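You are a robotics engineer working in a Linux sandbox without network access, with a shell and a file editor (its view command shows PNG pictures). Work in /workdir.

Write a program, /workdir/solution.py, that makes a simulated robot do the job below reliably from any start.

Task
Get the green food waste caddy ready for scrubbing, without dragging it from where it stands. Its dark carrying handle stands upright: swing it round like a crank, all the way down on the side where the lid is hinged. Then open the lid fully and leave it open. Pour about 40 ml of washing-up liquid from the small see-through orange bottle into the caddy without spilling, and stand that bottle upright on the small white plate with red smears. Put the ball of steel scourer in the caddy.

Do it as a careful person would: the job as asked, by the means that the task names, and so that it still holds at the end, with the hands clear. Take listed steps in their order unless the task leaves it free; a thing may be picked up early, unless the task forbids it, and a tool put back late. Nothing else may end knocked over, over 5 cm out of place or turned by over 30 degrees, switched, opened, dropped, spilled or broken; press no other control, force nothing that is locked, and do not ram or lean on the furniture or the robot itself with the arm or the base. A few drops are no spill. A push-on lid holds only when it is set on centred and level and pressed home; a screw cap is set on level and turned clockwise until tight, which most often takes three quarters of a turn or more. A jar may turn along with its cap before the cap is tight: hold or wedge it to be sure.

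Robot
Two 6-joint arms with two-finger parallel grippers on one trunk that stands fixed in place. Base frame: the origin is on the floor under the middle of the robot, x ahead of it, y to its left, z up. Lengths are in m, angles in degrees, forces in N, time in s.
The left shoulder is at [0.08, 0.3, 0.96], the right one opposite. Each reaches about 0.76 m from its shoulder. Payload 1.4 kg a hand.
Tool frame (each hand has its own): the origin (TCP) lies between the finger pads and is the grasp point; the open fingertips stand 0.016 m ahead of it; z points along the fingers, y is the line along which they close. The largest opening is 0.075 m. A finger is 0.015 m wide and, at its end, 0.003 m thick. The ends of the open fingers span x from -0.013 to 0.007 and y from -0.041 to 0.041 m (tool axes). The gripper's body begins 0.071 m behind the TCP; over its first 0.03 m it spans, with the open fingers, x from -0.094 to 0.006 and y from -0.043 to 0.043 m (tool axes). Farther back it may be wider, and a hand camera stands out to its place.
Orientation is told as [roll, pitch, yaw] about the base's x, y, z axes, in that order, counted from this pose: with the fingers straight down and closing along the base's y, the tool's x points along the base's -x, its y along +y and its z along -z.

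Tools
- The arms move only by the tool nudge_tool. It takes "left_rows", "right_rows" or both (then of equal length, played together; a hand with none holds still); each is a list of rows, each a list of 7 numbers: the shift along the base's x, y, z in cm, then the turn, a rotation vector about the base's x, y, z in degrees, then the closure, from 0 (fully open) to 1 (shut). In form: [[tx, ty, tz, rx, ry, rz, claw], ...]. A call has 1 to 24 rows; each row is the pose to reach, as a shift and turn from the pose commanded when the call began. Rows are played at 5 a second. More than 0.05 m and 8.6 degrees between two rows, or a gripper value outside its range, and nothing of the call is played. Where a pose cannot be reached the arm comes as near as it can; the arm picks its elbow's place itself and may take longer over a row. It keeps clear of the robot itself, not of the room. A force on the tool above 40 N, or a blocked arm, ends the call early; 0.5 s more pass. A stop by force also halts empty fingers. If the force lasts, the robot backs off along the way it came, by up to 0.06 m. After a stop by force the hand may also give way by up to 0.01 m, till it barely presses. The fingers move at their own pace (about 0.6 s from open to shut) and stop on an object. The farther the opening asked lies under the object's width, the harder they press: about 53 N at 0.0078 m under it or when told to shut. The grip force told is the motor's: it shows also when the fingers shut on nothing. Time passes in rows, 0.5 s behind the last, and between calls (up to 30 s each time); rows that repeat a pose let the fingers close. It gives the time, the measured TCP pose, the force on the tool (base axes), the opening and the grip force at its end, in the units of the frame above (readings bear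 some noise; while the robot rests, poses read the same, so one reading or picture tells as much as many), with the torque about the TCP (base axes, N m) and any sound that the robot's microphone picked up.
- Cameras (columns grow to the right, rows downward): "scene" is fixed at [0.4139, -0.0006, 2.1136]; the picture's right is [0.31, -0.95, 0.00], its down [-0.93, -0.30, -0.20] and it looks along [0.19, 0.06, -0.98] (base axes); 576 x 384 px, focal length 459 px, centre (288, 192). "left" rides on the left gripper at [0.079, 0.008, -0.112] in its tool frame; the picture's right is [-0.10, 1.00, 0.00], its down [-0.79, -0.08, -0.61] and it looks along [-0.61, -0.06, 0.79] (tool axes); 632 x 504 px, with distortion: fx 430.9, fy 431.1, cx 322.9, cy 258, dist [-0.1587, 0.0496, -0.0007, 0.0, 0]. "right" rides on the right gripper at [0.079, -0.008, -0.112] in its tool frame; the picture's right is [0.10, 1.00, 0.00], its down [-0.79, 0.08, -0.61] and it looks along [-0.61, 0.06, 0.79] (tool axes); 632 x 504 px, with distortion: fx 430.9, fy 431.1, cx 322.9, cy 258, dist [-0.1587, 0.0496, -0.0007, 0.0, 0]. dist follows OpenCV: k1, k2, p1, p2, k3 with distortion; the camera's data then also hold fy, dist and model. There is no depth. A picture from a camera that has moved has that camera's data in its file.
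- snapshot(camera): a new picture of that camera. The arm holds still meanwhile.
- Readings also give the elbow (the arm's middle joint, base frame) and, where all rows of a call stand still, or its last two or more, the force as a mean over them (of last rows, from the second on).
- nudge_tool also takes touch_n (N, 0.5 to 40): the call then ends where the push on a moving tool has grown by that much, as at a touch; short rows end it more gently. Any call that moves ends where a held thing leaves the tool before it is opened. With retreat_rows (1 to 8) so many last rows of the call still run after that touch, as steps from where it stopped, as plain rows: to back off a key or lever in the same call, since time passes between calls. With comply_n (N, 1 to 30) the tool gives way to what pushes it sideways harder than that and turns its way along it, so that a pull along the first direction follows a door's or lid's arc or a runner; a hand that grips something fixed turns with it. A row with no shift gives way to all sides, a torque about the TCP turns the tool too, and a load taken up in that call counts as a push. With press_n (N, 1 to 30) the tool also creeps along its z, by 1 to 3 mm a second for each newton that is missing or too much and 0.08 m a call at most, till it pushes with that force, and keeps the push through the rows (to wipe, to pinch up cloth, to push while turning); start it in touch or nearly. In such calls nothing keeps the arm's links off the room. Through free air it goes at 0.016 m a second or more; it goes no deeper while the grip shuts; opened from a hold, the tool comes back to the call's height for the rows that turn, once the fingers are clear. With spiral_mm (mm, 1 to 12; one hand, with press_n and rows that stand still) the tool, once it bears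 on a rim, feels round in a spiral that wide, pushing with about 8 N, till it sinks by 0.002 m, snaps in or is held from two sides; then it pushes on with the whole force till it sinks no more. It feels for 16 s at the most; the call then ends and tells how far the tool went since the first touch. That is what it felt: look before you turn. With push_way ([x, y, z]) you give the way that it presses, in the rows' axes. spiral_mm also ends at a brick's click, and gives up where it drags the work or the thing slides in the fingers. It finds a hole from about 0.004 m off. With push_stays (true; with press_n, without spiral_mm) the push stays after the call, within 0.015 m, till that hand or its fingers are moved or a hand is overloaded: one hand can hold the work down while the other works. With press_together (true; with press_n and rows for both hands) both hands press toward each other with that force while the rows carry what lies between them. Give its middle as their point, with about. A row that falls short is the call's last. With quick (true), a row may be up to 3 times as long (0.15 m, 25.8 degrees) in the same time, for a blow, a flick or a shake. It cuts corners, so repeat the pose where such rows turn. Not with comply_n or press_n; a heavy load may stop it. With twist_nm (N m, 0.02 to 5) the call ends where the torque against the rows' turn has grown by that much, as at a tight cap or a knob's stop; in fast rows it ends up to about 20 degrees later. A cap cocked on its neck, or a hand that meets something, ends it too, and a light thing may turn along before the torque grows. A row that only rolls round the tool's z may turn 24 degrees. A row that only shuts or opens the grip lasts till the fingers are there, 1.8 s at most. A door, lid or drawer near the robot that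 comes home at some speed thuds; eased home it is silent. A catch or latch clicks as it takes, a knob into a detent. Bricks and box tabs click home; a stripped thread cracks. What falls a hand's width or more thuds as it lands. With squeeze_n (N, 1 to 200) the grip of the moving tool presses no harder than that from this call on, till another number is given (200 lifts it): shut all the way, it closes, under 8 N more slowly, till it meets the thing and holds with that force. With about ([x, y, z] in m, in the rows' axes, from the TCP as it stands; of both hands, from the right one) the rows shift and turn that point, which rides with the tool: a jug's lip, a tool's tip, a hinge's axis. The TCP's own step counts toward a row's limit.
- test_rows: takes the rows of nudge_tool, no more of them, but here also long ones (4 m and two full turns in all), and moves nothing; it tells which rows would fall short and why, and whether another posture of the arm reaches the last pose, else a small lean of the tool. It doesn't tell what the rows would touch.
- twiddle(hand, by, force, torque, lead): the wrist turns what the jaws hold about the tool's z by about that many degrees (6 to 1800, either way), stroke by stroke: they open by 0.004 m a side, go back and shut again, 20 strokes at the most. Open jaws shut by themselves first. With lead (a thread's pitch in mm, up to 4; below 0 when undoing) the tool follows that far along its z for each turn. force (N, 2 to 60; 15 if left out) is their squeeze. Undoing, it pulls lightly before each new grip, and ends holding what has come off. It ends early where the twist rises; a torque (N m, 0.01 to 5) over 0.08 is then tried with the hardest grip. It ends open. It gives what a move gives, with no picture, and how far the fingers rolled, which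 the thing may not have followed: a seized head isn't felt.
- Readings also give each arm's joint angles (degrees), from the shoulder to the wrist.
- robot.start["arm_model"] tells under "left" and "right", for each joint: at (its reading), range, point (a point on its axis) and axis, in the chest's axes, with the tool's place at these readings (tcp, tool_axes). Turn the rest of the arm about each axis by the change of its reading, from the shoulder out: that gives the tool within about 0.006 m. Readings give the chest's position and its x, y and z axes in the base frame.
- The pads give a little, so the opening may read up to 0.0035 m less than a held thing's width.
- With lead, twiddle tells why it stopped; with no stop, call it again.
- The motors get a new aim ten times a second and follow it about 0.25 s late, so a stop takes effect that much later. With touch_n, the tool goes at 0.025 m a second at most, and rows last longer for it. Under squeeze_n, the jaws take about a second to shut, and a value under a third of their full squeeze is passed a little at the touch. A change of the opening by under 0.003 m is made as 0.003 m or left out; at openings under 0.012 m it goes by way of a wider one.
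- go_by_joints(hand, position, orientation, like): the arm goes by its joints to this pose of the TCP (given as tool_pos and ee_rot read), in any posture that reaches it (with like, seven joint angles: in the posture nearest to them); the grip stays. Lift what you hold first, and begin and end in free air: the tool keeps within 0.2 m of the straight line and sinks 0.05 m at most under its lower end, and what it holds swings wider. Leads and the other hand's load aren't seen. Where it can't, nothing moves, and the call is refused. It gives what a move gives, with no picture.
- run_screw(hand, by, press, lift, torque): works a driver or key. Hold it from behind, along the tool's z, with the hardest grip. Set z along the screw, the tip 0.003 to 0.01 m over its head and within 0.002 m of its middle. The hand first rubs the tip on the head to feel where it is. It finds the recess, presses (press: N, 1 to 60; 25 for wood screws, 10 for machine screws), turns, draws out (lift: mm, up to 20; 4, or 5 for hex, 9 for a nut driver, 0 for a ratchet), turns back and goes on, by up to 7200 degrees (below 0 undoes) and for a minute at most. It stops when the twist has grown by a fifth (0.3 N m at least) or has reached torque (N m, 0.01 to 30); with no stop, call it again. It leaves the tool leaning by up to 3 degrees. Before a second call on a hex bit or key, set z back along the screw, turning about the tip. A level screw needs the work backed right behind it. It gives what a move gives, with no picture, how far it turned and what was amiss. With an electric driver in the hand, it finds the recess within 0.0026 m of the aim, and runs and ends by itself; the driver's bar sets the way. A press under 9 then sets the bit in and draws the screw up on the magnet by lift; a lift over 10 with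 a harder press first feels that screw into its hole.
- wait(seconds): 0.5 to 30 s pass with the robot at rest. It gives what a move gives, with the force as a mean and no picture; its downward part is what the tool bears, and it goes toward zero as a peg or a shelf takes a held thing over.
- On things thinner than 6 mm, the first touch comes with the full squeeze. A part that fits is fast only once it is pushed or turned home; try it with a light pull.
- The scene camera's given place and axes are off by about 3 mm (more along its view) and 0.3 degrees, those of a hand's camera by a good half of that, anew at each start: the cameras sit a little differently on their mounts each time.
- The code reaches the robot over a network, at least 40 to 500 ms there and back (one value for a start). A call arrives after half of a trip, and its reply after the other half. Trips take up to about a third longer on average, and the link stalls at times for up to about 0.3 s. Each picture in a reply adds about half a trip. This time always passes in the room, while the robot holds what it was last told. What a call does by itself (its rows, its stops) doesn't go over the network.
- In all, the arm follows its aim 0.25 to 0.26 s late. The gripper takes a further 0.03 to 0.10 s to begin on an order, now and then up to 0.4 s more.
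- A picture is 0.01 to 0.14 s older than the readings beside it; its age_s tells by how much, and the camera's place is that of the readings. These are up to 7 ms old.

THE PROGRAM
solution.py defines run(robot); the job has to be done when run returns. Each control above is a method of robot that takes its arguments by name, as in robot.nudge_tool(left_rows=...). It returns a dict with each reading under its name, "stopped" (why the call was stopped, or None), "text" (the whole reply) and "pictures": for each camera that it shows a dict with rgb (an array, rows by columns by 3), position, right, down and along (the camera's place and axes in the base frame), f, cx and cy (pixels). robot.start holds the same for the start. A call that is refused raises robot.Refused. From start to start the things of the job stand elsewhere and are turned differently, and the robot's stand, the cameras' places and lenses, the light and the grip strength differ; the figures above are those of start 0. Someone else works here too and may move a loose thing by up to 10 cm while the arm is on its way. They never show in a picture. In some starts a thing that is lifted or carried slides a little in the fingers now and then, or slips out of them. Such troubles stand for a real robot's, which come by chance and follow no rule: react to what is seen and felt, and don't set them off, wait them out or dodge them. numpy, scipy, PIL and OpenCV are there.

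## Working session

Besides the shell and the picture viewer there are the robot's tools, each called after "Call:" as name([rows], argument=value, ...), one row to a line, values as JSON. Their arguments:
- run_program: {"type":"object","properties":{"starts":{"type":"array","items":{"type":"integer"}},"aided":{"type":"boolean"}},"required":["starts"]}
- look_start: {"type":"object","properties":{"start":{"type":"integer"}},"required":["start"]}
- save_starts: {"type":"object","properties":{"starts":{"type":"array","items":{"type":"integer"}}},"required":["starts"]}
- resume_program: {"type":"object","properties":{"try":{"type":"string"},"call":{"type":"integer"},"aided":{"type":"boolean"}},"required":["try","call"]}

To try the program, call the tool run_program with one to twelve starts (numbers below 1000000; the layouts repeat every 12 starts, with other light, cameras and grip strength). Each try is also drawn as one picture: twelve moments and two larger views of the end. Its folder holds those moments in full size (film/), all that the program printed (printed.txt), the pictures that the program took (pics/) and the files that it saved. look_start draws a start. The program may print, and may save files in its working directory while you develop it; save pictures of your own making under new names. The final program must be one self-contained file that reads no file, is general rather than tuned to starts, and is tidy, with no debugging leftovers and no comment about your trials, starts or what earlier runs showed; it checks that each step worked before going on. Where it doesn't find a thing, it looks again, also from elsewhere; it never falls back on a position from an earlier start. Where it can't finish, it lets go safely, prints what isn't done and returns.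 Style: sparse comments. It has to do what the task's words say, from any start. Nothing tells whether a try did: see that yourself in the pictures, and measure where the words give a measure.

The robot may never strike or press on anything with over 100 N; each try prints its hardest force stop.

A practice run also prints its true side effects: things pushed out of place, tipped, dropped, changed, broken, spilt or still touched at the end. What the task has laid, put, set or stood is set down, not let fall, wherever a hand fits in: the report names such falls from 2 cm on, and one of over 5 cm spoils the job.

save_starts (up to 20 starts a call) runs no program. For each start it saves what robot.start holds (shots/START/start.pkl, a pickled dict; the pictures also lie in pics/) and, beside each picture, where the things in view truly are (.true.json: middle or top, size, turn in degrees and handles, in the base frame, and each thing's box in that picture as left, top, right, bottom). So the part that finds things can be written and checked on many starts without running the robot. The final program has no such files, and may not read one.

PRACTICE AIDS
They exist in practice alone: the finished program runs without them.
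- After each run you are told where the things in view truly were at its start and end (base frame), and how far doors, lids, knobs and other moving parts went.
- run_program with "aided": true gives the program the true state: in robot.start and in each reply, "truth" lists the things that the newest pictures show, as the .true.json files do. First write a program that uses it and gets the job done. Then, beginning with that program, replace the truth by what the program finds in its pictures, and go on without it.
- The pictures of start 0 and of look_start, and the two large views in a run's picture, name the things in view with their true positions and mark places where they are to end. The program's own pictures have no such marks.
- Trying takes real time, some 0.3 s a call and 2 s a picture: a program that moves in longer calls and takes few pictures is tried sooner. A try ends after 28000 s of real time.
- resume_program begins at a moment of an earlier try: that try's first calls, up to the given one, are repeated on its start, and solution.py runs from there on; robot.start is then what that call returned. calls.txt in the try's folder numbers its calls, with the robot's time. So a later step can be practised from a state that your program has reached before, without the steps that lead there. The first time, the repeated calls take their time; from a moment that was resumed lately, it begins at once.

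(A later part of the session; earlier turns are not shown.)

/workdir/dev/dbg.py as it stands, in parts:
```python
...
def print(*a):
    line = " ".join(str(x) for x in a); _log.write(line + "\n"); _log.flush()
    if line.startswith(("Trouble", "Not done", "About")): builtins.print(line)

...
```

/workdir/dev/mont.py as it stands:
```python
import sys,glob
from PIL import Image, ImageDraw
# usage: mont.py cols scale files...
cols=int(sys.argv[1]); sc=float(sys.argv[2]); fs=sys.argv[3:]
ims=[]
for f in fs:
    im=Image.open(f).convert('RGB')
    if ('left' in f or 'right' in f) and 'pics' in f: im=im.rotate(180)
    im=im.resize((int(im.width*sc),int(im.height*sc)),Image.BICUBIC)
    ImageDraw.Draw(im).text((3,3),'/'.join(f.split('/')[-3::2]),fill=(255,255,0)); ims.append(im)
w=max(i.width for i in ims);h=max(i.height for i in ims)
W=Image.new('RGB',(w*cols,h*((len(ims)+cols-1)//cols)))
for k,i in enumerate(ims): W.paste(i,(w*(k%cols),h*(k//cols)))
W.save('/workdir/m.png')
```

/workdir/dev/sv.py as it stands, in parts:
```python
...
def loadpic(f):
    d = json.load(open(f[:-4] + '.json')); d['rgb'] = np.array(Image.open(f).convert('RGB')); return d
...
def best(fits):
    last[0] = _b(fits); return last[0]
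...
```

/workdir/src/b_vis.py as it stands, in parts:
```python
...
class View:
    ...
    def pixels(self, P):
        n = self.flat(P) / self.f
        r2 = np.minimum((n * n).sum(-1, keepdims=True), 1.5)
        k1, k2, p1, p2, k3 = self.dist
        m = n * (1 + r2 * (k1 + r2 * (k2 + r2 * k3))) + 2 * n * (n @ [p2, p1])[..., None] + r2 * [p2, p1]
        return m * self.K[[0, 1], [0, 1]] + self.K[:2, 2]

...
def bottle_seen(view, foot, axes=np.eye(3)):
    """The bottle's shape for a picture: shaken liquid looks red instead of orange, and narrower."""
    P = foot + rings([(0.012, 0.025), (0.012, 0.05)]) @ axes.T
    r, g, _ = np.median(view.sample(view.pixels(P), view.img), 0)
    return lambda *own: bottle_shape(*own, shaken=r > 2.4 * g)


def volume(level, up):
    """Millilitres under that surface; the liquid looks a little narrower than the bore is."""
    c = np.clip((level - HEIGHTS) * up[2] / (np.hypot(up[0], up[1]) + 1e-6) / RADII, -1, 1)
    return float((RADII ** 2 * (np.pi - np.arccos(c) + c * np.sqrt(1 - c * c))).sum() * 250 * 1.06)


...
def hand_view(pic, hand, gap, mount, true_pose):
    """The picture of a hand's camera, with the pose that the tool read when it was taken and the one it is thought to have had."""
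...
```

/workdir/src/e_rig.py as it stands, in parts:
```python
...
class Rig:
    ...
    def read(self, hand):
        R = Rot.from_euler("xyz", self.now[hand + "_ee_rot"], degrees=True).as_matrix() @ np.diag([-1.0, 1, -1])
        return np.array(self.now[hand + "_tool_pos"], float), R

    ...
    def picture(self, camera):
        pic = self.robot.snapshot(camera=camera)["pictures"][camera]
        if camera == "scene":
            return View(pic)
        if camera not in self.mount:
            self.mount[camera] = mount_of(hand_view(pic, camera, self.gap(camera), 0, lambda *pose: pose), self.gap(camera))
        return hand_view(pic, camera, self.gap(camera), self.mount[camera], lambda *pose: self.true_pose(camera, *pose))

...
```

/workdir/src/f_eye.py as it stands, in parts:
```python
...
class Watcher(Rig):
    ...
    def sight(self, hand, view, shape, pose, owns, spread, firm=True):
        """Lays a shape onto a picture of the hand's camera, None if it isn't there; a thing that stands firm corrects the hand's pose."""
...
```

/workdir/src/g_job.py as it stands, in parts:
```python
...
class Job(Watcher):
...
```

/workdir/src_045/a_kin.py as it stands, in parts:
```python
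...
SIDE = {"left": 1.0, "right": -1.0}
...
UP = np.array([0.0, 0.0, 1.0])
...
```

```bash
cd /workdir; cp -r src src_056; cat src/*.py > solution.py; cp solution.py final_056.py; python3 -m py_compile solution.py && diff final_045.py solution.py; python3 -m pyflakes solution.py 2>/dev/null | head; wc solution.py
```

```text
486c486
< def find_scourer(view, near=np.array([0.53, 0]), within=np.array([0.23, 0.55])):
---
> def speckle(view):
488,490c488,493
<     speckle = np.sqrt(np.maximum(cv2.cornerMinEigenVal(grey, 5), 0))
<     speckle = cv2.GaussianBlur(np.clip(speckle / 0.13, 0, 1), (0, 0), 0.002 * view.f / (view.at[2] - TOP))
<     at, score = blob(view, speckle, TOP + 0.012, 0.017, 0.046, near, within)
---
>     corners = np.sqrt(np.maximum(cv2.cornerMinEigenVal(grey, 5), 0))
>     return cv2.GaussianBlur(np.clip(corners / 0.13, 0, 1), (0, 0), 0.002 * view.f / (view.at[2] - TOP))
> 
> 
> def find_scourer(view, near=np.array([0.53, 0]), within=np.array([0.23, 0.55])):
>     at, score = blob(view, speckle(view), TOP + 0.012, 0.017, 0.046, near, within)
494a498,502
> def scourer_inside(view, origin, axes):
>     floor = vec(*np.meshgrid(np.linspace(-0.04, 0.04, 21), np.linspace(-0.03, 0.03, 16)), 0.018)
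>     return np.quantile(view.sample(view.pixels(origin + floor @ axes.T), speckle(view)), 0.95) > 0.75
> 
> 
917c925
<     """The open hand comes down on the scourer along its fingers."""
---
>     """The open hand comes down on the scourer along its fingers, so that it sits in the middle of the pads."""
920c928,929
<         p = at + 0.008 * UP - (R[..., 2] + x[:, 2, None, None] * -UP) * np.array([0.075, 0.035, 0, 0])[:, None] + vec(0, 0, [0, 0, 0, 0.03])
---
>         p = at + 0.008 * UP - 0.006 * heading(x[:, :1]) + vec(0, 0, [0, 0, 0, 0.03])
>         p = p - (R[..., 2] - x[:, 2, None, None] * UP) * np.array([0.075, 0.035, 0, 0])[:, None]
959,960c968,972
< def route(world, hand, start, goal, balls, hold=None):
<     """Poses from start to goal, round whatever is in the way; a held bottle tilts no more than at either end."""
---
> def route(world, hand, start, goal, balls, hold=None, loose=False):
>     """Poses from start to goal, round whatever is in the way.
> 
>     A held bottle tilts no more than at either end; a `loose` load rather goes over things than out towards the counter's edge.
>     """
978a991
>         overhang = loose * (ends[:, 0].min() - p[..., 0]).max(1)
980c993
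<         return lack[:, 1:-1].max(1), 0.3 * lack.mean(1) + steps.sum(1) + detour / 1000
---
>         return lack[:, 1:-1].max(1), 0.3 * lack.mean(1) + steps.sum(1) + detour / 1000 + 6 * overhang
992a1006,1008
>     if loose and x.any():
>         over = search(cost, 2 * [-0.04, -0.15, 0.08, -40, -40, -40], 2 * [0.08, 0.15, 0.32, 40, 10, 40], size=200)[0]
>         x = min(x, over, key=lambda x: cost(x[None]))
1178c1194
<         path = route(self.world, hand, start, goal, balls, hold)
---
>         path = route(self.world, hand, start, goal, balls, hold, self.grasps(hand) and not hold)
1218a1235
>         self.seen_inside = False
1346a1364
>         self.seen_inside = scourer_inside(scene, world.origin, world.axes)
1383c1401
<         self.bottle_stands, self.scourer_in = False, False
---
>         self.bottle_stands, self.scourer = False, "untouched"
1629c1647
<         self.taken_from, self.scourer_in = world.things.pop("scourer"), False
---
>         self.taken_from, self.scourer = world.things.pop("scourer"), "taken"
1645c1663
<         self.scourer_in, self.windows["scourer"] = True, (self.world.origin, 0.22)
---
>         self.scourer, self.windows["scourer"] = "let go", (self.world.origin, 0.22)
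1651a1670
>         inside = self.seen_inside and self.scourer != "untouched" or self.scourer == "let go" and "scourer" in self.unseen
1656c1675
<                  (self.scourer_in and "scourer" in self.unseen, "the scourer is not in the caddy", self.put_scourer)]
---
>                  (inside, "the scourer is not in the caddy", self.put_scourer)]
 1743 11380 86603 solution.py
```

Call:
run_program(starts=[132,133,134,135,136,137,138,139,140,141,142,143])

```text
start 132: the program ran to its end; ended at 316 s after 224 calls; force stops 0; side effects: none; picture: runs/056_start132/film.png
truly, at the start (base frame, m): food waste caddy handle middle [0.691, 0.137, 1.105], turned to 0.0 degrees (shut -94.0, open 94.0); food waste caddy lid middle [0.69, 0.136, 1.065], turned to -0.0 degrees (shut 0.0, open 108.0); washing-up liquid bottle middle [0.638, -0.152, 0.969], turned 17.0 degrees; food waste caddy middle [0.691, 0.137, 0.979], turned -39.0 degrees; side plate middle [0.454, -0.181, 0.91], turned 5.0 degrees; steel scourer middle [0.516, 0.335, 0.912], turned 87.0 degrees; right pan cupboard door middle [0.402, 0.116, 0.51], turned to 0.0 degrees (shut 0.0, open 108.0); crumpled paper towel middle [0.751, -0.267, 0.918], its own corners [[0.705, -0.213, 0.9], [0.807, -0.304, 0.892], [0.825, -0.269, 0.9], [0.715, -0.204, 0.902]], 55% lying open
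truly, at the end (base frame, m): food waste caddy handle middle [0.738, 0.195, 1.025], turned to -94.0 degrees (shut -94.0, open 94.0); food waste caddy lid middle [0.752, 0.213, 1.126], turned to 108.0 degrees (shut 0.0, open 108.0); washing-up liquid bottle middle [0.445, -0.18, 0.976], turned 43.0 degrees; food waste caddy middle [0.69, 0.137, 0.979], turned -39.0 degrees; side plate middle [0.454, -0.181, 0.91], turned 5.0 degrees; steel scourer middle [0.695, 0.111, 0.916], turned 147.0 degrees
truly, parts that move: food waste caddy handle turns from -94 (shut) to 94 (open) degrees: 0 at the start, -94 to 0 on the way, -94 at the end; food waste caddy lid turns from 0 (shut) to 108 (open) degrees: -0 at the start, -0 to 108 on the way, 108 at the end; right pan cupboard door turns from 0 (shut) to 108 (open) degrees: 0 at the start, 0 to 0 on the way, 0 at the end; soap pump slides from 0 (shut) to 9 (open) mm: -0 at the start, -0 to -0 on the way, -0 at the end
Trouble: the lid did not come along
About 40 ml poured.

start 133: the program ran to its end; ended at 248 s after 176 calls; force stops 0; side effects: none; picture: runs/056_start133/film.png
truly, at the start (base frame, m): food waste caddy handle middle [0.526, 0.021, 1.105], turned to 0.0 degrees (shut -94.0, open 94.0); food waste caddy lid middle [0.527, 0.022, 1.065], turned to -0.0 degrees (shut 0.0, open 108.0); washing-up liquid bottle middle [0.65, -0.192, 0.969], turned -81.0 degrees; food waste caddy middle [0.527, 0.021, 0.979], turned 163.0 degrees; side plate middle [0.467, -0.234, 0.91], turned 4.0 degrees; steel scourer middle [0.511, 0.192, 0.912], turned -163.0 degrees; left pan cupboard door middle [0.402, 0.484, 0.51], turned to 0.0 degrees (shut 0.0, open 108.0); crumpled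 paper towel middle [0.751, -0.317, 0.918], its own corners [[0.705, -0.263, 0.9], [0.807, -0.354, 0.892], [0.825, -0.319, 0.9], [0.715, -0.254, 0.902]], 55% lying open
truly, at the end (base frame, m): food waste caddy handle middle [0.505, -0.047, 1.025], turned to -94.0 degrees (shut -94.0, open 94.0); food waste caddy lid middle [0.499, -0.069, 1.126], turned to 108.0 degrees (shut 0.0, open 108.0); washing-up liquid bottle middle [0.471, -0.231, 0.976], turned -130.0 degrees; food waste caddy middle [0.528, 0.024, 0.979], turned 162.0 degrees; side plate middle [0.467, -0.234, 0.91], turned 4.0 degrees; steel scourer middle [0.562, -0.003, 0.92], turned -119.0 degrees
truly, parts that move: food waste caddy handle turns from -94 (shut) to 94 (open) degrees: 0 at the start, -94 to 0 on the way, -94 at the end; food waste caddy lid turns from 0 (shut) to 108 (open) degrees: -0 at the start, -0 to 108 on the way, 108 at the end; left pan cupboard door turns from 0 (shut) to 108 (open) degrees: 0 at the start, 0 to 0 on the way, 0 at the end; soap pump slides from 0 (shut) to 9 (open) mm: -0 at the start, -0 to -0 on the way, -0 at the end
About 39 ml poured.

start 134: the program ran to its end; ended at 354 s after 231 calls; force stops 0; side effects: none; picture: runs/056_start134/film.png
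truly, at the start (base frame, m): food waste caddy handle middle [0.678, 0.026, 1.105], turned to 0.0 degrees (shut -94.0, open 94.0); food waste caddy lid middle [0.679, 0.026, 1.065], turned to -0.0 degrees (shut 0.0, open 108.0); washing-up liquid bottle middle [0.657, -0.205, 0.969], turned -58.0 degrees; food waste caddy middle [0.678, 0.025, 0.979], turned 119.0 degrees; side plate middle [0.459, -0.243, 0.91], turned 15.0 degrees; steel scourer middle [0.524, 0.172, 0.912], turned -121.0 degrees; left pan cupboard door middle [0.402, 0.484, 0.51], turned to 0.0 degrees (shut 0.0, open 108.0)
truly, at the end (base frame, m): food waste caddy handle middle [0.612, -0.015, 1.025], turned to -94.0 degrees (shut -94.0, open 94.0); food waste caddy lid middle [0.592, -0.025, 1.126], turned to 108.0 degrees (shut 0.0, open 108.0); washing-up liquid bottle middle [0.454, -0.238, 0.976], turned -147.0 degrees; food waste caddy middle [0.679, 0.018, 0.979], turned 116.0 degrees; side plate middle [0.459, -0.243, 0.91], turned 15.0 degrees; steel scourer middle [0.676, 0.012, 0.916], turned -148.0 degrees
truly, parts that move: food waste caddy handle turns from -94 (shut) to 94 (open) degrees: 0 at the start, -94 to 0 on the way, -94 at the end; food waste caddy lid turns from 0 (shut) to 108 (open) degrees: -0 at the start, -0 to 108 on the way, 108 at the end; left pan cupboard door turns from 0 (shut) to 108 (open) degrees: 0 at the start, 0 to 0 on the way, 0 at the end; soap pump slides from 0 (shut) to 9 (open) mm: -0 at the start, -0 to -0 on the way, -0 at the end; right pan cupboard door turns from 0 (shut) to 108 (open) degrees: 0 at the start, 0 to 0 on the way, 0 at the end
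Trouble: a move was stopped: stopped in row 10 (left hand): the held thing left the tool; the commanded pose is now the measured one
About 40 ml poured.

start 135: the program ran to its end; ended at 290 s after 187 calls; force stops 0; side effects: none; picture: runs/056_start135/film.png
truly, at the start (base frame, m): food waste caddy handle middle [0.544, 0.056, 1.105], turned to 0.0 degrees (shut -94.0, open 94.0); food waste caddy lid middle [0.545, 0.055, 1.065], turned to -0.0 degrees (shut 0.0, open 108.0); washing-up liquid bottle middle [0.659, -0.207, 0.969], turned 159.0 degrees; food waste caddy middle [0.544, 0.055, 0.979], turned 105.0 degrees; side plate middle [0.456, -0.239, 0.91], turned 165.0 degrees; steel scourer middle [0.569, 0.271, 0.912], turned -96.0 degrees; left pan cupboard door middle [0.402, 0.484, 0.51], turned to 0.0 degrees (shut 0.0, open 108.0)
truly, at the end (base frame, m): food waste caddy handle middle [0.471, 0.035, 1.025], turned to -94.0 degrees (shut -94.0, open 94.0); food waste caddy lid middle [0.449, 0.029, 1.126], turned to 108.0 degrees (shut 0.0, open 108.0); washing-up liquid bottle middle [0.466, -0.236, 0.976], turned 105.0 degrees; food waste caddy middle [0.543, 0.053, 0.979], turned 105.0 degrees; side plate middle [0.456, -0.239, 0.91], turned 165.0 degrees; steel scourer middle [0.545, 0.017, 0.916], turned 155.0 degrees
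truly, parts that move: food waste caddy handle turns from -94 (shut) to 94 (open) degrees: 0 at the start, -94 to 0 on the way, -94 at the end; food waste caddy lid turns from 0 (shut) to 108 (open) degrees: -0 at the start, -0 to 108 on the way, 108 at the end; left pan cupboard door turns from 0 (shut) to 108 (open) degrees: 0 at the start, 0 to 0 on the way, 0 at the end; soap pump slides from 0 (shut) to 9 (open) mm: -0 at the start, -0 to -0 on the way, -0 at the end; hot tap turns from 0 (shut) to 90 (open) degrees: 0 at the start, 0 to 0 on the way, 0 at the end
About 41 ml poured.

start 136: the program ran to its end; ended at 218 s after 163 calls; force stops 0; side effects: none; picture: runs/056_start136/film.png
truly, at the start (base frame, m): food waste caddy handle middle [0.597, -0.001, 1.105], turned to 0.0 degrees (shut -94.0, open 94.0); food waste caddy lid middle [0.596, 0.001, 1.065], turned to -0.0 degrees (shut 0.0, open 108.0); washing-up liquid bottle middle [0.643, -0.289, 0.969], turned -4.0 degrees; food waste caddy middle [0.597, 0.0, 0.979], turned -118.0 degrees; side plate middle [0.448, -0.252, 0.91], turned 177.0 degrees; steel scourer middle [0.501, 0.257, 0.912], turned 18.0 degrees; left pan cupboard door middle [0.402, 0.484, 0.51], turned to 0.0 degrees (shut 0.0, open 108.0)
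truly, at the end (base frame, m): food waste caddy handle middle [0.662, -0.035, 1.025], turned to -94.0 degrees (shut -94.0, open 94.0); food waste caddy lid middle [0.683, -0.045, 1.126], turned to 108.0 degrees (shut 0.0, open 108.0); washing-up liquid bottle middle [0.456, -0.249, 0.976], turned -23.0 degrees; food waste caddy middle [0.596, -0.001, 0.979], turned -117.0 degrees; side plate middle [0.448, -0.252, 0.91], turned 177.0 degrees; steel scourer middle [0.593, 0.001, 0.916], turned -4.0 degrees
truly, parts that move: food waste caddy handle turns from -94 (shut) to 94 (open) degrees: 0 at the start, -94 to 0 on the way, -94 at the end; food waste caddy lid turns from 0 (shut) to 108 (open) degrees: -0 at the start, -0 to 108 on the way, 108 at the end; left pan cupboard door turns from 0 (shut) to 108 (open) degrees: 0 at the start, 0 to 0 on the way, 0 at the end; soap pump slides from 0 (shut) to 9 (open) mm: -0 at the start, -0 to -0 on the way, -0 at the end
About 40 ml poured.

start 137: the program ran to its end; ended at 260 s after 192 calls; force stops 0; side effects: none; picture: runs/056_start137/film.png
truly, at the start (base frame, m): food waste caddy handle middle [0.515, 0.024, 1.105], turned to 0.0 degrees (shut -94.0, open 94.0); food waste caddy lid middle [0.516, 0.025, 1.065], turned to -0.0 degrees (shut 0.0, open 108.0); washing-up liquid bottle middle [0.588, -0.332, 0.969], turned 103.0 degrees; food waste caddy middle [0.516, 0.024, 0.979], turned 177.0 degrees; side plate middle [0.43, -0.3, 0.91], turned -90.0 degrees; steel scourer middle [0.395, 0.235, 0.912], turned 93.0 degrees
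truly, at the end (base frame, m): food waste caddy handle middle [0.511, -0.05, 1.025], turned to -94.0 degrees (shut -94.0, open 94.0); food waste caddy lid middle [0.51, -0.073, 1.126], turned to 108.0 degrees (shut 0.0, open 108.0); washing-up liquid bottle middle [0.431, -0.299, 0.976], turned 76.0 degrees; food waste caddy middle [0.516, 0.024, 0.979], turned 176.0 degrees; side plate middle [0.43, -0.3, 0.91], turned -90.0 degrees; steel scourer middle [0.513, -0.005, 0.922], turned 2.0 degrees
truly, parts that move: food waste caddy handle turns from -94 (shut) to 94 (open) degrees: 0 at the start, -94 to 0 on the way, -94 at the end; food waste caddy lid turns from 0 (shut) to 108 (open) degrees: -0 at the start, -0 to 108 on the way, 108 at the end; soap pump slides from 0 (shut) to 9 (open) mm: -0 at the start, -0 to -0 on the way, -0 at the end
About 41 ml poured.

start 138: the program ran to its end; ended at 354 s after 193 calls; force stops 0; side effects: none; picture: runs/056_start138/film.png
truly, at the start (base frame, m): food waste caddy handle middle [0.634, -0.008, 1.105], turned to 0.0 degrees (shut -94.0, open 94.0); food waste caddy lid middle [0.633, -0.009, 1.065], turned to -0.0 degrees (shut 0.0, open 108.0); washing-up liquid bottle middle [0.814, -0.249, 0.969], turned 101.0 degrees; food waste caddy middle [0.634, -0.008, 0.979], turned -54.0 degrees; side plate middle [0.597, -0.284, 0.91], turned -103.0 degrees; steel scourer middle [0.584, 0.192, 0.912], turned 19.0 degrees; left pan cupboard door middle [0.552, 0.434, 0.51], turned to 0.0 degrees (shut 0.0, open 108.0)
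truly, at the end (base frame, m): food waste caddy handle middle [0.694, 0.035, 1.025], turned to -94.0 degrees (shut -94.0, open 94.0); food waste caddy lid middle [0.713, 0.049, 1.126], turned to 108.0 degrees (shut 0.0, open 108.0); washing-up liquid bottle middle [0.611, -0.278, 0.976], turned 102.0 degrees; food waste caddy middle [0.633, -0.008, 0.979], turned -55.0 degrees; side plate middle [0.599, -0.283, 0.91], turned -105.0 degrees; steel scourer middle [0.65, -0.018, 0.916], turned 94.0 degrees
truly, parts that move: food waste caddy handle turns from -94 (shut) to 94 (open) degrees: 0 at the start, -94 to 0 on the way, -94 at the end; food waste caddy lid turns from 0 (shut) to 108 (open) degrees: -0 at the start, -0 to 108 on the way, 108 at the end; left pan cupboard door turns from 0 (shut) to 108 (open) degrees: 0 at the start, 0 to 0 on the way, 0 at the end; soap pump slides from 0 (shut) to 9 (open) mm: -0 at the start, -0 to -0 on the way, -0 at the end
About 40 ml poured.

start 139: the program ran to its end; ended at 234 s after 160 calls; force stops 0; side effects: none; picture: runs/056_start139/film.png
truly, at the start (base frame, m): food waste caddy handle middle [0.629, 0.091, 1.105], turned to 0.0 degrees (shut -94.0, open 94.0); food waste caddy lid middle [0.63, 0.09, 1.065], turned to -0.0 degrees (shut 0.0, open 108.0); washing-up liquid bottle middle [0.603, -0.241, 0.969], turned -4.0 degrees; food waste caddy middle [0.629, 0.09, 0.979], turned 72.0 degrees; side plate middle [0.418, -0.187, 0.91], turned 166.0 degrees; steel scourer middle [0.544, 0.264, 0.912], turned 82.0 degrees
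truly, at the end (base frame, m): food waste caddy handle middle [0.561, 0.117, 1.025], turned to -94.0 degrees (shut -94.0, open 94.0); food waste caddy lid middle [0.539, 0.124, 1.126], turned to 108.0 degrees (shut 0.0, open 108.0); washing-up liquid bottle middle [0.427, -0.181, 0.976], turned -26.0 degrees; food waste caddy middle [0.631, 0.092, 0.979], turned 71.0 degrees; side plate middle [0.418, -0.187, 0.91], turned 166.0 degrees; steel scourer middle [0.614, 0.089, 0.916], turned 156.0 degrees
truly, parts that move: food waste caddy handle turns from -94 (shut) to 94 (open) degrees: 0 at the start, -94 to 0 on the way, -94 at the end; food waste caddy lid turns from 0 (shut) to 108 (open) degrees: -0 at the start, -0 to 108 on the way, 108 at the end; soap pump slides from 0 (shut) to 9 (open) mm: -0 at the start, -0 to -0 on the way, -0 at the end; hot tap turns from 0 (shut) to 90 (open) degrees: 0 at the start, 0 to 0 on the way, 0 at the end
About 40 ml poured.

start 140: the program ran to its end; ended at 271 s after 197 calls; force stops 0; side effects: none; picture: runs/056_start140/film.png
truly, at the start (base frame, m): food waste caddy handle middle [0.561, 0.049, 1.105], turned to 0.0 degrees (shut -94.0, open 94.0); food waste caddy lid middle [0.561, 0.048, 1.065], turned to -0.0 degrees (shut 0.0, open 108.0); washing-up liquid bottle middle [0.737, -0.237, 0.969], turned 89.0 degrees; food waste caddy middle [0.56, 0.049, 0.979], turned 29.0 degrees; side plate middle [0.539, -0.237, 0.91], turned -3.0 degrees; steel scourer middle [0.486, 0.272, 0.912], turned 178.0 degrees; carafe middle [0.628, 0.215, 0.644], turned -90.0 degrees; left pan cupboard door middle [0.502, 0.484, 0.51], turned to 0.0 degrees (shut 0.0, open 108.0)
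truly, at the end (base frame, m): food waste caddy handle middle [0.524, 0.114, 1.025], turned to -94.0 degrees (shut -94.0, open 94.0); food waste caddy lid middle [0.513, 0.135, 1.126], turned to 108.0 degrees (shut 0.0, open 108.0); washing-up liquid bottle middle [0.541, -0.236, 0.976], turned 48.0 degrees; food waste caddy middle [0.558, 0.048, 0.979], turned 27.0 degrees; side plate middle [0.539, -0.237, 0.91], turned -3.0 degrees; steel scourer middle [0.534, 0.059, 0.916], turned -132.0 degrees
truly, parts that move: food waste caddy handle turns from -94 (shut) to 94 (open) degrees: 0 at the start, -94 to 0 on the way, -94 at the end; food waste caddy lid turns from 0 (shut) to 108 (open) degrees: -0 at the start, -0 to 108 on the way, 108 at the end; left pan cupboard door turns from 0 (shut) to 108 (open) degrees: 0 at the start, 0 to 0 on the way, 0 at the end; soap pump slides from 0 (shut) to 9 (open) mm: -0 at the start, -0 to -0 on the way, -0 at the end
About 41 ml poured.

start 141: the program ran to its end; ended at 297 s after 168 calls; force stops 0; side effects: none; picture: runs/056_start141/film.png
truly, at the start (base frame, m): food waste caddy handle middle [0.506, -0.014, 1.105], turned to 0.0 degrees (shut -94.0, open 94.0); food waste caddy lid middle [0.508, -0.013, 1.065], turned to -0.0 degrees (shut 0.0, open 108.0); washing-up liquid bottle middle [0.661, -0.263, 0.969], turned 88.0 degrees; side plate middle [0.489, -0.278, 0.91], turned -173.0 degrees; steel scourer middle [0.539, 0.193, 0.912], turned -52.0 degrees; left pan cupboard door middle [0.402, 0.434, 0.51], turned to 0.0 degrees (shut 0.0, open 108.0); crumpled paper towel middle [0.751, -0.367, 0.918], its own corners [[0.705, -0.313, 0.9], [0.807, -0.404,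 0.892], [0.825, -0.369, 0.9], [0.715, -0.304, 0.902]], 55% lying open
truly, at the end (base frame, m): food waste caddy handle middle [0.475, -0.08, 1.025], turned to -94.0 degrees (shut -94.0, open 94.0); food waste caddy lid middle [0.466, -0.101, 1.126], turned to 108.0 degrees (shut 0.0, open 108.0); washing-up liquid bottle middle [0.501, -0.277, 0.976], turned 39.0 degrees; food waste caddy middle [0.507, -0.013, 0.979], turned 155.0 degrees; side plate middle [0.489, -0.278, 0.91], turned -173.0 degrees; steel scourer middle [0.478, 0.002, 0.916], turned -75.0 degrees
truly, parts that move: food waste caddy handle turns from -94 (shut) to 94 (open) degrees: 0 at the start, -94 to 0 on the way, -94 at the end; food waste caddy lid turns from 0 (shut) to 108 (open) degrees: -0 at the start, -0 to 108 on the way, 108 at the end; left pan cupboard door turns from 0 (shut) to 108 (open) degrees: 0 at the start, 0 to 0 on the way, 0 at the end; soap pump slides from 0 (shut) to 9 (open) mm: -0 at the start, -0 to -0 on the way, -0 at the end; hot tap turns from 0 (shut) to 90 (open) degrees: 0 at the start, 0 to 0 on the way, 0 at the end
About 39 ml poured.

start 142: the program ran to its end; ended at 272 s after 170 calls; force stops 0; side effects: none; picture: runs/056_start142/film.png
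truly, at the start (base frame, m): food waste caddy handle middle [0.504, 0.094, 1.105], turned to 0.0 degrees (shut -94.0, open 94.0); food waste caddy lid middle [0.505, 0.095, 1.065], turned to -0.0 degrees (shut 0.0, open 108.0); washing-up liquid bottle middle [0.599, -0.195, 0.969], turned 159.0 degrees; food waste caddy middle [0.505, 0.094, 0.979], turned 163.0 degrees; side plate middle [0.43, -0.2, 0.91], turned -90.0 degrees; steel scourer middle [0.48, 0.323, 0.912], turned 57.0 degrees
truly, at the end (base frame, m): food waste caddy handle middle [0.482, 0.023, 1.025], turned to -94.0 degrees (shut -94.0, open 94.0); food waste caddy lid middle [0.476, 0.001, 1.126], turned to 108.0 degrees (shut 0.0, open 108.0); washing-up liquid bottle middle [0.437, -0.192, 0.976], turned 115.0 degrees; food waste caddy middle [0.505, 0.095, 0.979], turned 163.0 degrees; side plate middle [0.43, -0.2, 0.91], turned -90.0 degrees; steel scourer middle [0.532, 0.075, 0.916], turned 50.0 degrees
truly, parts that move: food waste caddy handle turns from -94 (shut) to 94 (open) degrees: 0 at the start, -94 to 0 on the way, -94 at the end; food waste caddy lid turns from 0 (shut) to 108 (open) degrees: -0 at the start, -0 to 108 on the way, 108 at the end; soap pump slides from 0 (shut) to 9 (open) mm: -0 at the start, -0 to -0 on the way, -0 at the end
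About 39 ml poured.

start 143: the program ran to its end; ended at 243 s after 175 calls; force stops 0; side effects: none; picture: runs/056_start143/film.png
truly, at the start (base frame, m): food waste caddy handle middle [0.513, 0.016, 1.105], turned to 0.0 degrees (shut -94.0, open 94.0); food waste caddy lid middle [0.512, 0.015, 1.065], turned to -0.0 degrees (shut 0.0, open 108.0); washing-up liquid bottle middle [0.587, -0.231, 0.969], turned -161.0 degrees; food waste caddy middle [0.512, 0.016, 0.979], turned -6.0 degrees; side plate middle [0.419, -0.277, 0.91], turned 176.0 degrees; steel scourer middle [0.492, 0.201, 0.912], turned 137.0 degrees
truly, at the end (base frame, m): food waste caddy handle middle [0.519, 0.089, 1.025], turned to -94.0 degrees (shut -94.0, open 94.0); food waste caddy lid middle [0.521, 0.112, 1.126], turned to 108.0 degrees (shut 0.0, open 108.0); washing-up liquid bottle middle [0.426, -0.275, 0.976], turned -127.0 degrees; food waste caddy middle [0.512, 0.015, 0.979], turned -6.0 degrees; side plate middle [0.419, -0.277, 0.91], turned 176.0 degrees; steel scourer middle [0.483, 0.005, 0.916], turned -115.0 degrees
truly, parts that move: food waste caddy handle turns from -94 (shut) to 94 (open) degrees: 0 at the start, -94 to 0 on the way, -94 at the end; food waste caddy lid turns from 0 (shut) to 108 (open) degrees: -0 at the start, -0 to 108 on the way, 108 at the end; soap pump slides from 0 (shut) to 9 (open) mm: -0 at the start, -0 to -0 on the way, -0 at the end
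About 38 ml poured.
```

```bash
cd /workdir; tail -42 runs/056_start134/calls.txt | tr '\n' ';'; ls runs/056_start134/pics/*.png | tail -14 | xargs -n1 basename | tr '\n' ' '; python3 dev/mont.py 4 0.5 $(ls runs/056_start134/pics/*.png | tail -12); cat t12.py
```

```text
190 285.7 s wait;191 285.8 s snapshot;192 294.8 s nudge_tool;193 298.2 s nudge_tool;194 298.4 s snapshot;195 300.6 s wait;196 300.7 s snapshot;197 304.0 s nudge_tool;198 305.2 s nudge_tool;199 306.1 s nudge_tool;200 306.9 s nudge_tool;201 307.7 s nudge_tool;202 308.8 s nudge_tool;203 310.2 s nudge_tool;204 313.0 s nudge_tool;205 313.1 s snapshot;206 317.3 s nudge_tool;207 317.4 s snapshot;208 320.7 s nudge_tool;209 323.4 s nudge_tool;210 323.5 s snapshot;211 324.8 s nudge_tool;212 325.8 s nudge_tool;213 326.6 s nudge_tool;214 326.8 s snapshot;215 328.1 s nudge_tool;216 328.9 s nudge_tool;217 331.7 s nudge_tool;218 332.7 s nudge_tool;219 335.2 s nudge_tool;220 340.7 s nudge_tool;221 340.8 s snapshot;222 340.9 s snapshot;223 342.8 s nudge_tool;224 344.2 s nudge_tool;225 345.0 s nudge_tool;226 345.8 s nudge_tool;227 346.6 s nudge_tool;228 348.1 s nudge_tool;229 349.9 s nudge_tool;230 353.3 s nudge_tool;231 353.4 s snapshot;191_left.png 202_scene.png 204_left.png 217_scene.png 219_left.png 223_scene.png 225_left.png 234_left.png 237_scene.png 240_left.png 244_left.png 252_scene.png 253_left.png 262_scene.png import glob,re,ast,sys,numpy as np
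for f in sorted(glob.glob(sys.argv[1]+'/log.txt')):
    last={}; out=[]
    for l in open(f):
        d={}
        if 'glance' in l: d=ast.literal_eval(l.split('glance')[1].strip())
        m=re.search(r'survey sup \S+ cad \[(.*?)\]',l)
        if m: d={'cad':[round(float(x)) for x in m[1].split()]}
        for k,v in d.items():
            if k in last and np.linalg.norm(np.subtract(v,last[k]))>12 and not (k=='bot' and np.linalg.norm(np.subtract(v,last.get('pla',0)))<30): out.append('%s %s>%s'%(k,last[k],v))
            last[k]=v
    if out: print(f[5:-8],'; '.join(out))
```

View /workdir/m.png

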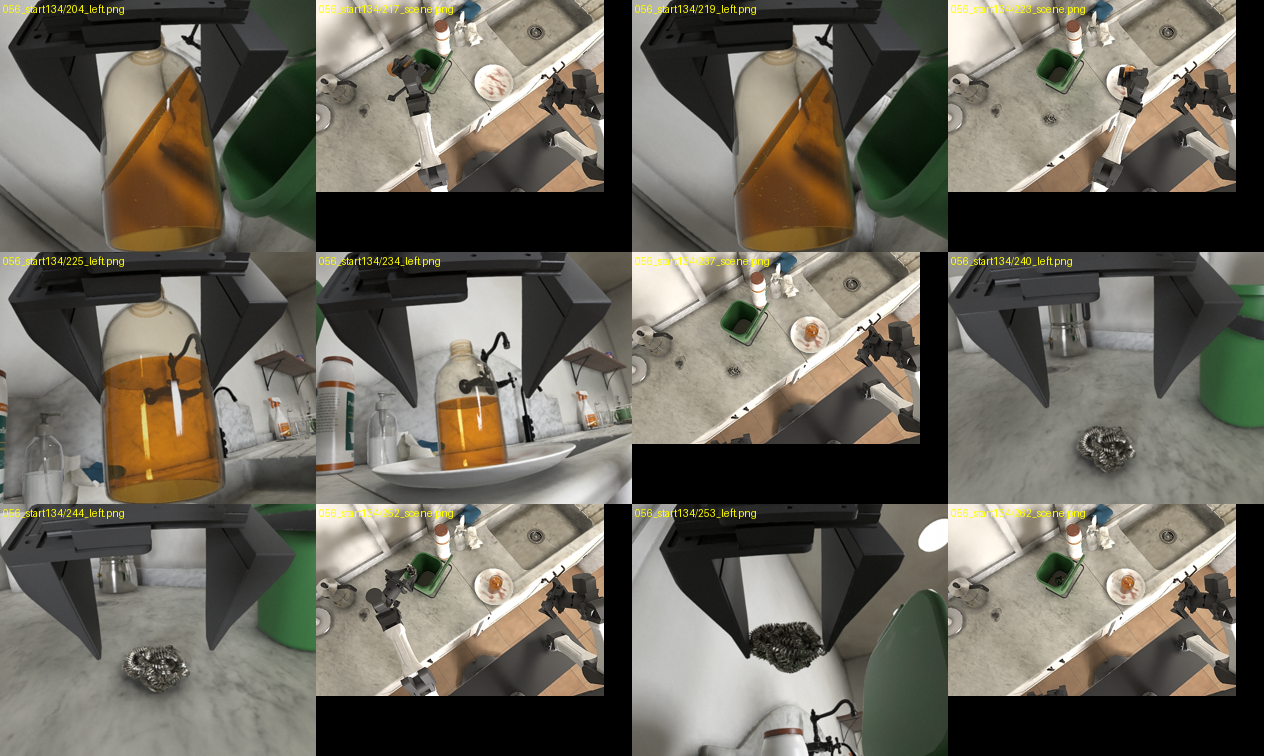

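```bash
cd /workdir; sed -n 60,150p runs/056_start134/calls.txt | sed 's/nudge_tool/N/;s/snapshot/S/;s/ s / /' | tr '\n' ';'; ls runs/056_start134/pics/*.png | xargs -n1 basename | tr '\n' ' '; python3 dev/mont.py 5 0.42 $(ls runs/056_start134/pics/*.png | awk -F/ '$4>"070" && $4<"165"' | head -25)
```

```text
60 90.0 S;61 91.6 N;62 92.4 N;63 93.2 N;64 93.4 S;65 94.9 N;66 95.7 N;67 96.6 N;68 97.4 N;69 97.5 S;70 99.0 N;71 99.8 N;72 101.4 N;73 104.0 N;74 105.1 N;75 111.1 N;76 111.2 S;77 113.5 wait;78 113.7 S;79 117.2 N;80 118.5 N;81 120.5 N;82 122.0 N;83 124.8 N;84 124.9 S;85 127.7 N;86 127.8 S;87 132.8 N;88 136.3 N;89 136.4 S;90 138.0 N;91 138.8 N;92 139.6 N;93 140.5 N;94 140.6 S;95 142.1 N;96 142.9 N;97 143.1 S;98 144.4 N;99 145.2 N;100 146.7 N;101 150.8 N;102 151.9 wait;103 152.0 S;104 155.2 N;105 161.3 N;106 162.8 N;107 162.9 S;108 171.8 N;109 172.8 N;110 172.9 S;111 174.8 N;112 175.8 N;113 176.8 N;114 178.1 N;115 178.9 N;116 179.7 N;117 180.5 N;118 181.6 N;119 183.2 N;120 186.0 N;121 186.2 S;122 189.6 N;123 189.7 S;124 194.3 N;125 197.8 N;126 197.9 S;127 199.5 N;128 200.3 N;129 201.1 N;130 202.0 N;131 202.1 S;132 203.8 N;133 204.7 N;134 205.5 N;135 206.3 N;136 206.4 S;137 207.8 N;138 208.6 N;139 209.6 N;140 210.4 N;141 211.9 N;142 214.5 N;143 215.5 N;144 218.8 wait;145 218.9 S;146 230.4 N;147 231.9 N;148 232.0 S;149 233.0 N;150 233.1 S;000_left.png 000_right.png 000_scene.png 002_scene.png 003_left.png 004_right.png 008_left.png 012_left.png 015_left.png 019_left.png 025_scene.png 029_left.png 033_right.png 039_left.png 040_right.png 043_left.png 044_right.png 055_right.png 059_left.png 068_scene.png 072_right.png 076_right.png 082_right.png 091_scene.png 093_right.png 101_right.png 103_scene.png 107_left.png 112_left.png 115_left.png 122_scene.png 127_scene.png 131_scene.png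 143_left.png 145_scene.png 148_left.png 154_left.png 159_left.png 169_left.png 173_left.png 175_scene.png 177_left.png 189_scene.png 191_left.png 202_scene.png 204_left.png 217_scene.png 219_left.png 223_scene.png 225_left.png 234_left.png 237_scene.png 240_left.png 244_left.png 252_scene.png 253_left.png 262_scene.png 
```

View /workdir/m.png

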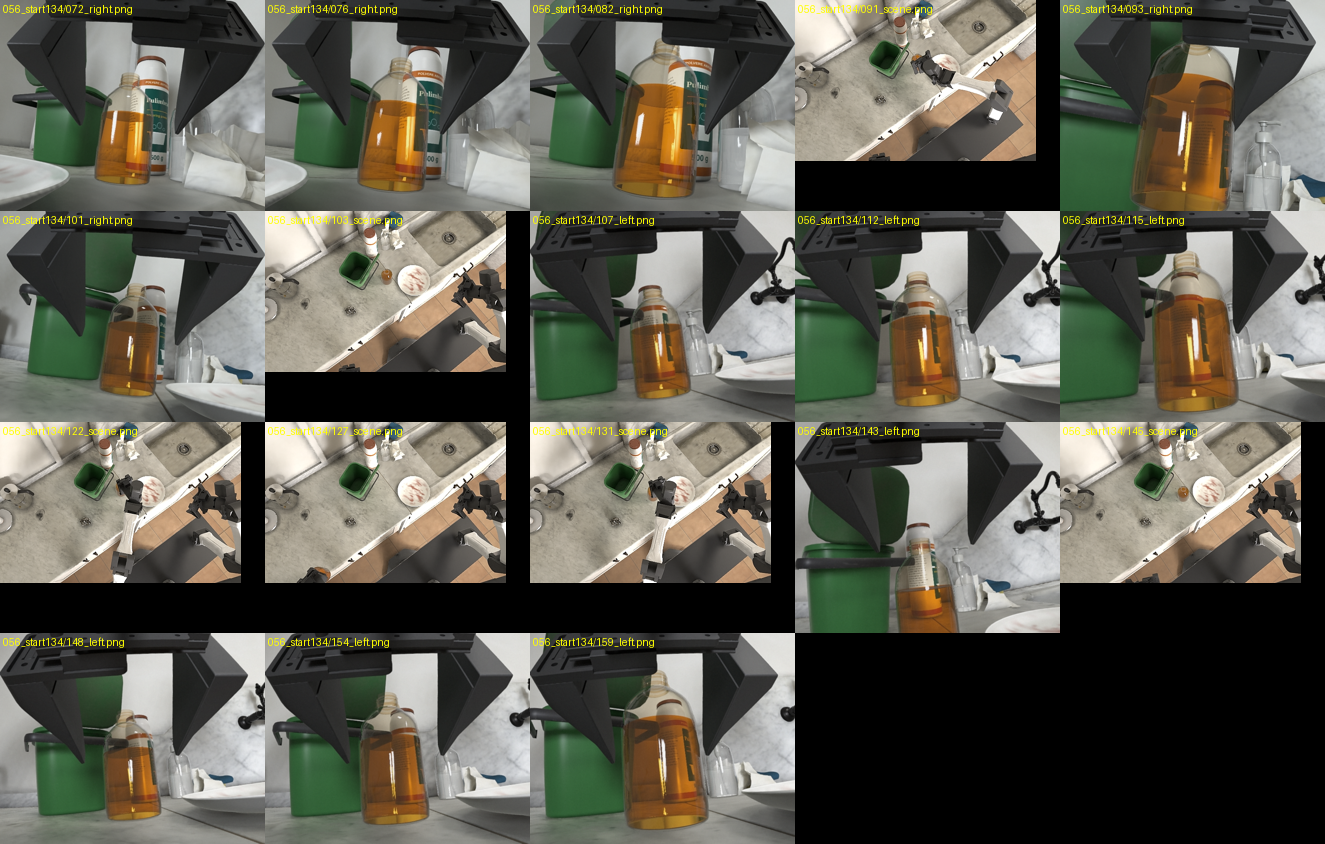

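```bash
cd /workdir; sed -n '/^def volume/,/^def /p;/^def hand_view/,/^def /p;/^def mount_of/,/^def /p' src/*.py; cat > t17.py <<'E'
__name__ = 'x'
exec(open('/workdir/dev/sv.py').read())
START = {0: (638, -152), 1: (650, -192), 2: (657, -205), 3: (659, -207), 4: (643, -289), 5: (588, -332), 6: (814, -249), 7: (603, -241), 8: (737, -237), 9: (661, -263), 10: (599, -195), 11: (587, -231)}
PLATE = {0: (454, -181), 1: (467, -234), 2: (459, -243), 3: (456, -239), 4: (448, -252), 5: (430, -300), 6: (597, -284), 7: (418, -187), 8: (539, -237), 9: (489, -278), 10: (430, -200), 11: (419, -277)}
def level(f, at):
    cam = 'left' if 'left' in f else 'right'; pic = loadpic(f)
    class R:
        start = {h + k: v for h in SIDE for k, v in (('_ee_rot', [0, 0, 0]), ('_tool_pos', [0.3, 0, 0.9]), ('_finger_gap', 0.075))}
        def snapshot(self, camera): return {'pictures': {camera: pic}}
    j = Job(R()); rd = hand_view(pic, cam, 0.075, 0, lambda *p: p).read; j.read = lambda hand: rd; j.mount[cam] = 0
    local = (at + 0.06 * UP - rd[0]) @ rd[1]
    if not (0.01 < local[2] < 0.16 and abs(local[1]) < 0.04 and abs(local[0]) < 0.07): return
    j.world.things['bottle'] = at; view = j.picture(cam)
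    fit = best(filter(None, [j.sight(cam, view, bottle_seen(view, at), (at, np.eye(3)), [[0.055], [0.075]], [0.02], firm=False), last[0]]))
    if fit.support > 0.45: return volume(fit.own[0], UP), fit.support
for D in sys.argv[1:]:
    L = int(D.split('start')[1]) % 12; fs = [f for f in sorted(glob.glob(D + '/pics/*t.png'))][4:]
    a = [r for r in (level(f, np.r_[START[L], 900] / 1e3) for f in fs[:-8]) if r][:4]
    b = [r for r in (level(f, np.r_[PLATE[L], 907] / 1e3 + [0.005, 0.002, 0]) for f in fs[-7:]) if r]
    print(D[5:], 'before', ['%.0f(%.2f)' % r for r in a], 'after', ['%.0f(%.2f)' % r for r in b], 'diff %.1f' % (np.median([r[0] for r in a]) - b[0][0]) if a and b else '', open(D + '/printed.txt').read().split('\n')[-2], flush=True)
E
python3 t17.py runs/056_start13[2-7] > a.out 2>&1 & python3 t17.py runs/056_start13[89] runs/056_start14* > b.out 2>&1; wait; cat a.out b.out
```

```text
def volume(level, up):
    """Millilitres under that surface; the liquid looks a little narrower than the bore is."""
    c = np.clip((level - HEIGHTS) * up[2] / (np.hypot(up[0], up[1]) + 1e-6) / RADII, -1, 1)
    return float((RADII ** 2 * (np.pi - np.arccos(c) + c * np.sqrt(1 - c * c))).sum() * 250 * 1.06)


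BRIM = np.array([(volume(LIP - 0.01 * np.tan(np.radians(t)), upward(t, 0)), t) for t in np.arange(89.5, 30, -0.5)]).T


def brim_tilt(ml):
def hand_view(pic, hand, gap, mount, true_pose):
    """The picture of a hand's camera, with the pose that the tool read when it was taken and the one it is thought to have had."""
    view, s = View(pic), SIDE[hand]
    u, _, v = np.linalg.svd(np.array([[-0.0995 * s, 0.995, 0.0], [-0.7866, -0.0787 * s, -0.6125], [-0.6094, -0.0609 * s, 0.7905]]).T)
    R = view.R @ (u @ v).T
    view.read = view.at - R @ (LENS * [1, s, 1]), R
    p, R = view.tool = true_pose(*view.read)
    view.at, view.R, view.step = p + R @ (LENS * [1, s, 1] + mount), R @ u @ v, 5.0
    finger = FINGER + [0, gap / 2, 0]
    view.covers = [p + part @ R.T for part in (finger, finger * [1, -1, 1], box([-0.094, -0.07, -0.09], [0.007, 0.07, -0.0625]))]
    return view


def mount_of(view, gap):
def mount_of(view, gap):
    """How far a hand's camera sits off its place, from where it shows the fingers."""
    edge = FINGER_EDGE + [0, gap / 2, 0]
    i, t = np.array([(k, (m + 0.7) / (n + 0.4)) for k, n in enumerate((24, 8, 8, 0, 24, 12)) for m in range(n)]).T
    i = i.astype(int)
    points = np.r_[i, i + 8], np.r_[i + 1, i + 7], np.r_[t, 1 - t][:, None], np.full(2 * len(i), DARK)
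    fit = Fit(view, lambda: [(DARK, edge), (DARK, edge * [1, -1, 1])], view.tool, [0.002] * 3 + [0.17] * 3, (16,) + FINE,
              pivot=view.at, points=lambda *_: points)
    return -fit.x[:3] @ view.tool[1] * (fit.support > 0.3)


# ---------------------------------------------------------------- finding things

def spot(view, z, score, near=None, within=0.12):
056_start132 before ['288(0.84)', '289(0.79)', '288(0.79)'] after ['241(0.81)'] diff 46.9 About 40 ml poured.
056_start133 before ['224(0.85)', '224(0.80)', '223(0.76)'] after ['163(0.68)'] diff 60.8 About 39 ml poured.
056_start134 before ['275(0.67)', '273(0.65)', '274(0.60)'] after ['231(0.82)'] diff 42.6 About 40 ml poured.
056_start135 before ['228(0.80)', '227(0.77)', '228(0.68)'] after ['188(0.83)'] diff 40.0 About 41 ml poured.
056_start136 before ['241(0.85)', '243(0.79)', '242(0.78)'] after ['182(0.68)'] diff 59.9 About 40 ml poured.
056_start137 before ['217(0.80)', '219(0.80)', '219(0.77)'] after ['322(0.58)', '184(0.84)'] diff -102.8 About 41 ml poured.
056_start138 before ['277(0.71)'] after ['236(0.88)'] diff 40.8 About 40 ml poured.
056_start139 before ['262(0.82)', '262(0.78)', '263(0.74)'] after ['221(0.87)'] diff 41.7 About 40 ml poured.
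056_start140 before ['304(0.76)', '307(0.75)', '303(0.71)', '301(0.73)'] after ['258(0.89)'] diff 45.6 About 41 ml poured.
056_start141 before ['237(0.77)', '236(0.74)', '238(0.64)'] after ['192(0.87)'] diff 45.2 About 39 ml poured.
056_start142 before ['232(0.79)', '230(0.78)', '231(0.76)'] after ['188(0.77)'] diff 43.4 About 39 ml poured.
056_start143 before ['254(0.86)', '256(0.82)', '256(0.78)'] after ['215(0.85)'] diff 40.8 About 38 ml poured.
```

```bash
cd /workdir; cat > t18.py <<'E'
import sys
args = sys.argv[1:]; sys.argv = sys.argv[:1]
exec(open('t17.py').read().replace("    if fit.support > 0.45: return", "    TILES.append((f, view, fit))\n    if fit.support > 0.45: return"))
rows = []
for D in args:
    L = int(D.split('start')[1]) % 12; fs = [f for f in sorted(glob.glob(D + '/pics/*t.png'))][4:]
    TILES = []
    for f in fs[:-8]:
        if len(TILES) < 1: level(f, np.r_[START[L], 900] / 1e3)
    first = TILES[0]; TILES = []
    for f in fs[-7:]: level(f, np.r_[PLATE[L], 907] / 1e3 + [0.005, 0.002, 0])
    row = []
    for f, view, fit in (first, max(TILES, key=lambda t: t[2].support)):
        im = np.array(Image.open(f).convert('RGB')); c = view.pixels(fit.p + 0.065 * UP).round().astype(int); k = 2
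        big = cv2.resize(im, None, fx=k, fy=k, interpolation=cv2.INTER_CUBIC); raw = big.copy()
        for a, h in zip(fit.px, fit.hits): cv2.circle(big, tuple(int(q) for q in np.round(k * a + 0.5)), 1, (255, 0, 255) if h > .3 else (0, 0, 255), -1)
        big = np.pad(big, ((400, 400), (400, 400), (0, 0)))[k * c[1] + 90:k * c[1] + 710, k * c[0] + 240:k * c[0] + 560][::-1, ::-1].copy()
        cv2.putText(big, '%s %.0f' % (D[-3:], volume(fit.own[0], UP)), (5, 20), 0, 0.7, (255, 255, 0), 2); row.append(big)
    rows.append(np.hstack(row))
Image.fromarray(np.vstack([np.hstack(rows[i:i + 2]) for i in range(0, len(rows), 2)])).save('m.png')
E
python3 t18.py runs/056_start133 runs/056_start136 runs/056_start132 runs/056_start141
```

```text
Traceback (most recent call last):
  File "/workdir/t18.py", line 16, in <module>
    for a, h in zip(fit.px, fit.hits): cv2.circle(big, tuple(int(q) for q in np.round(k * a + 0.5)), 1, (255, 0, 255) if h > .3 else (0, 0, 255), -1)
                    ^^^^^^
AttributeError: 'Fit' object has no attribute 'px'. Did you mean: 'p'?
```

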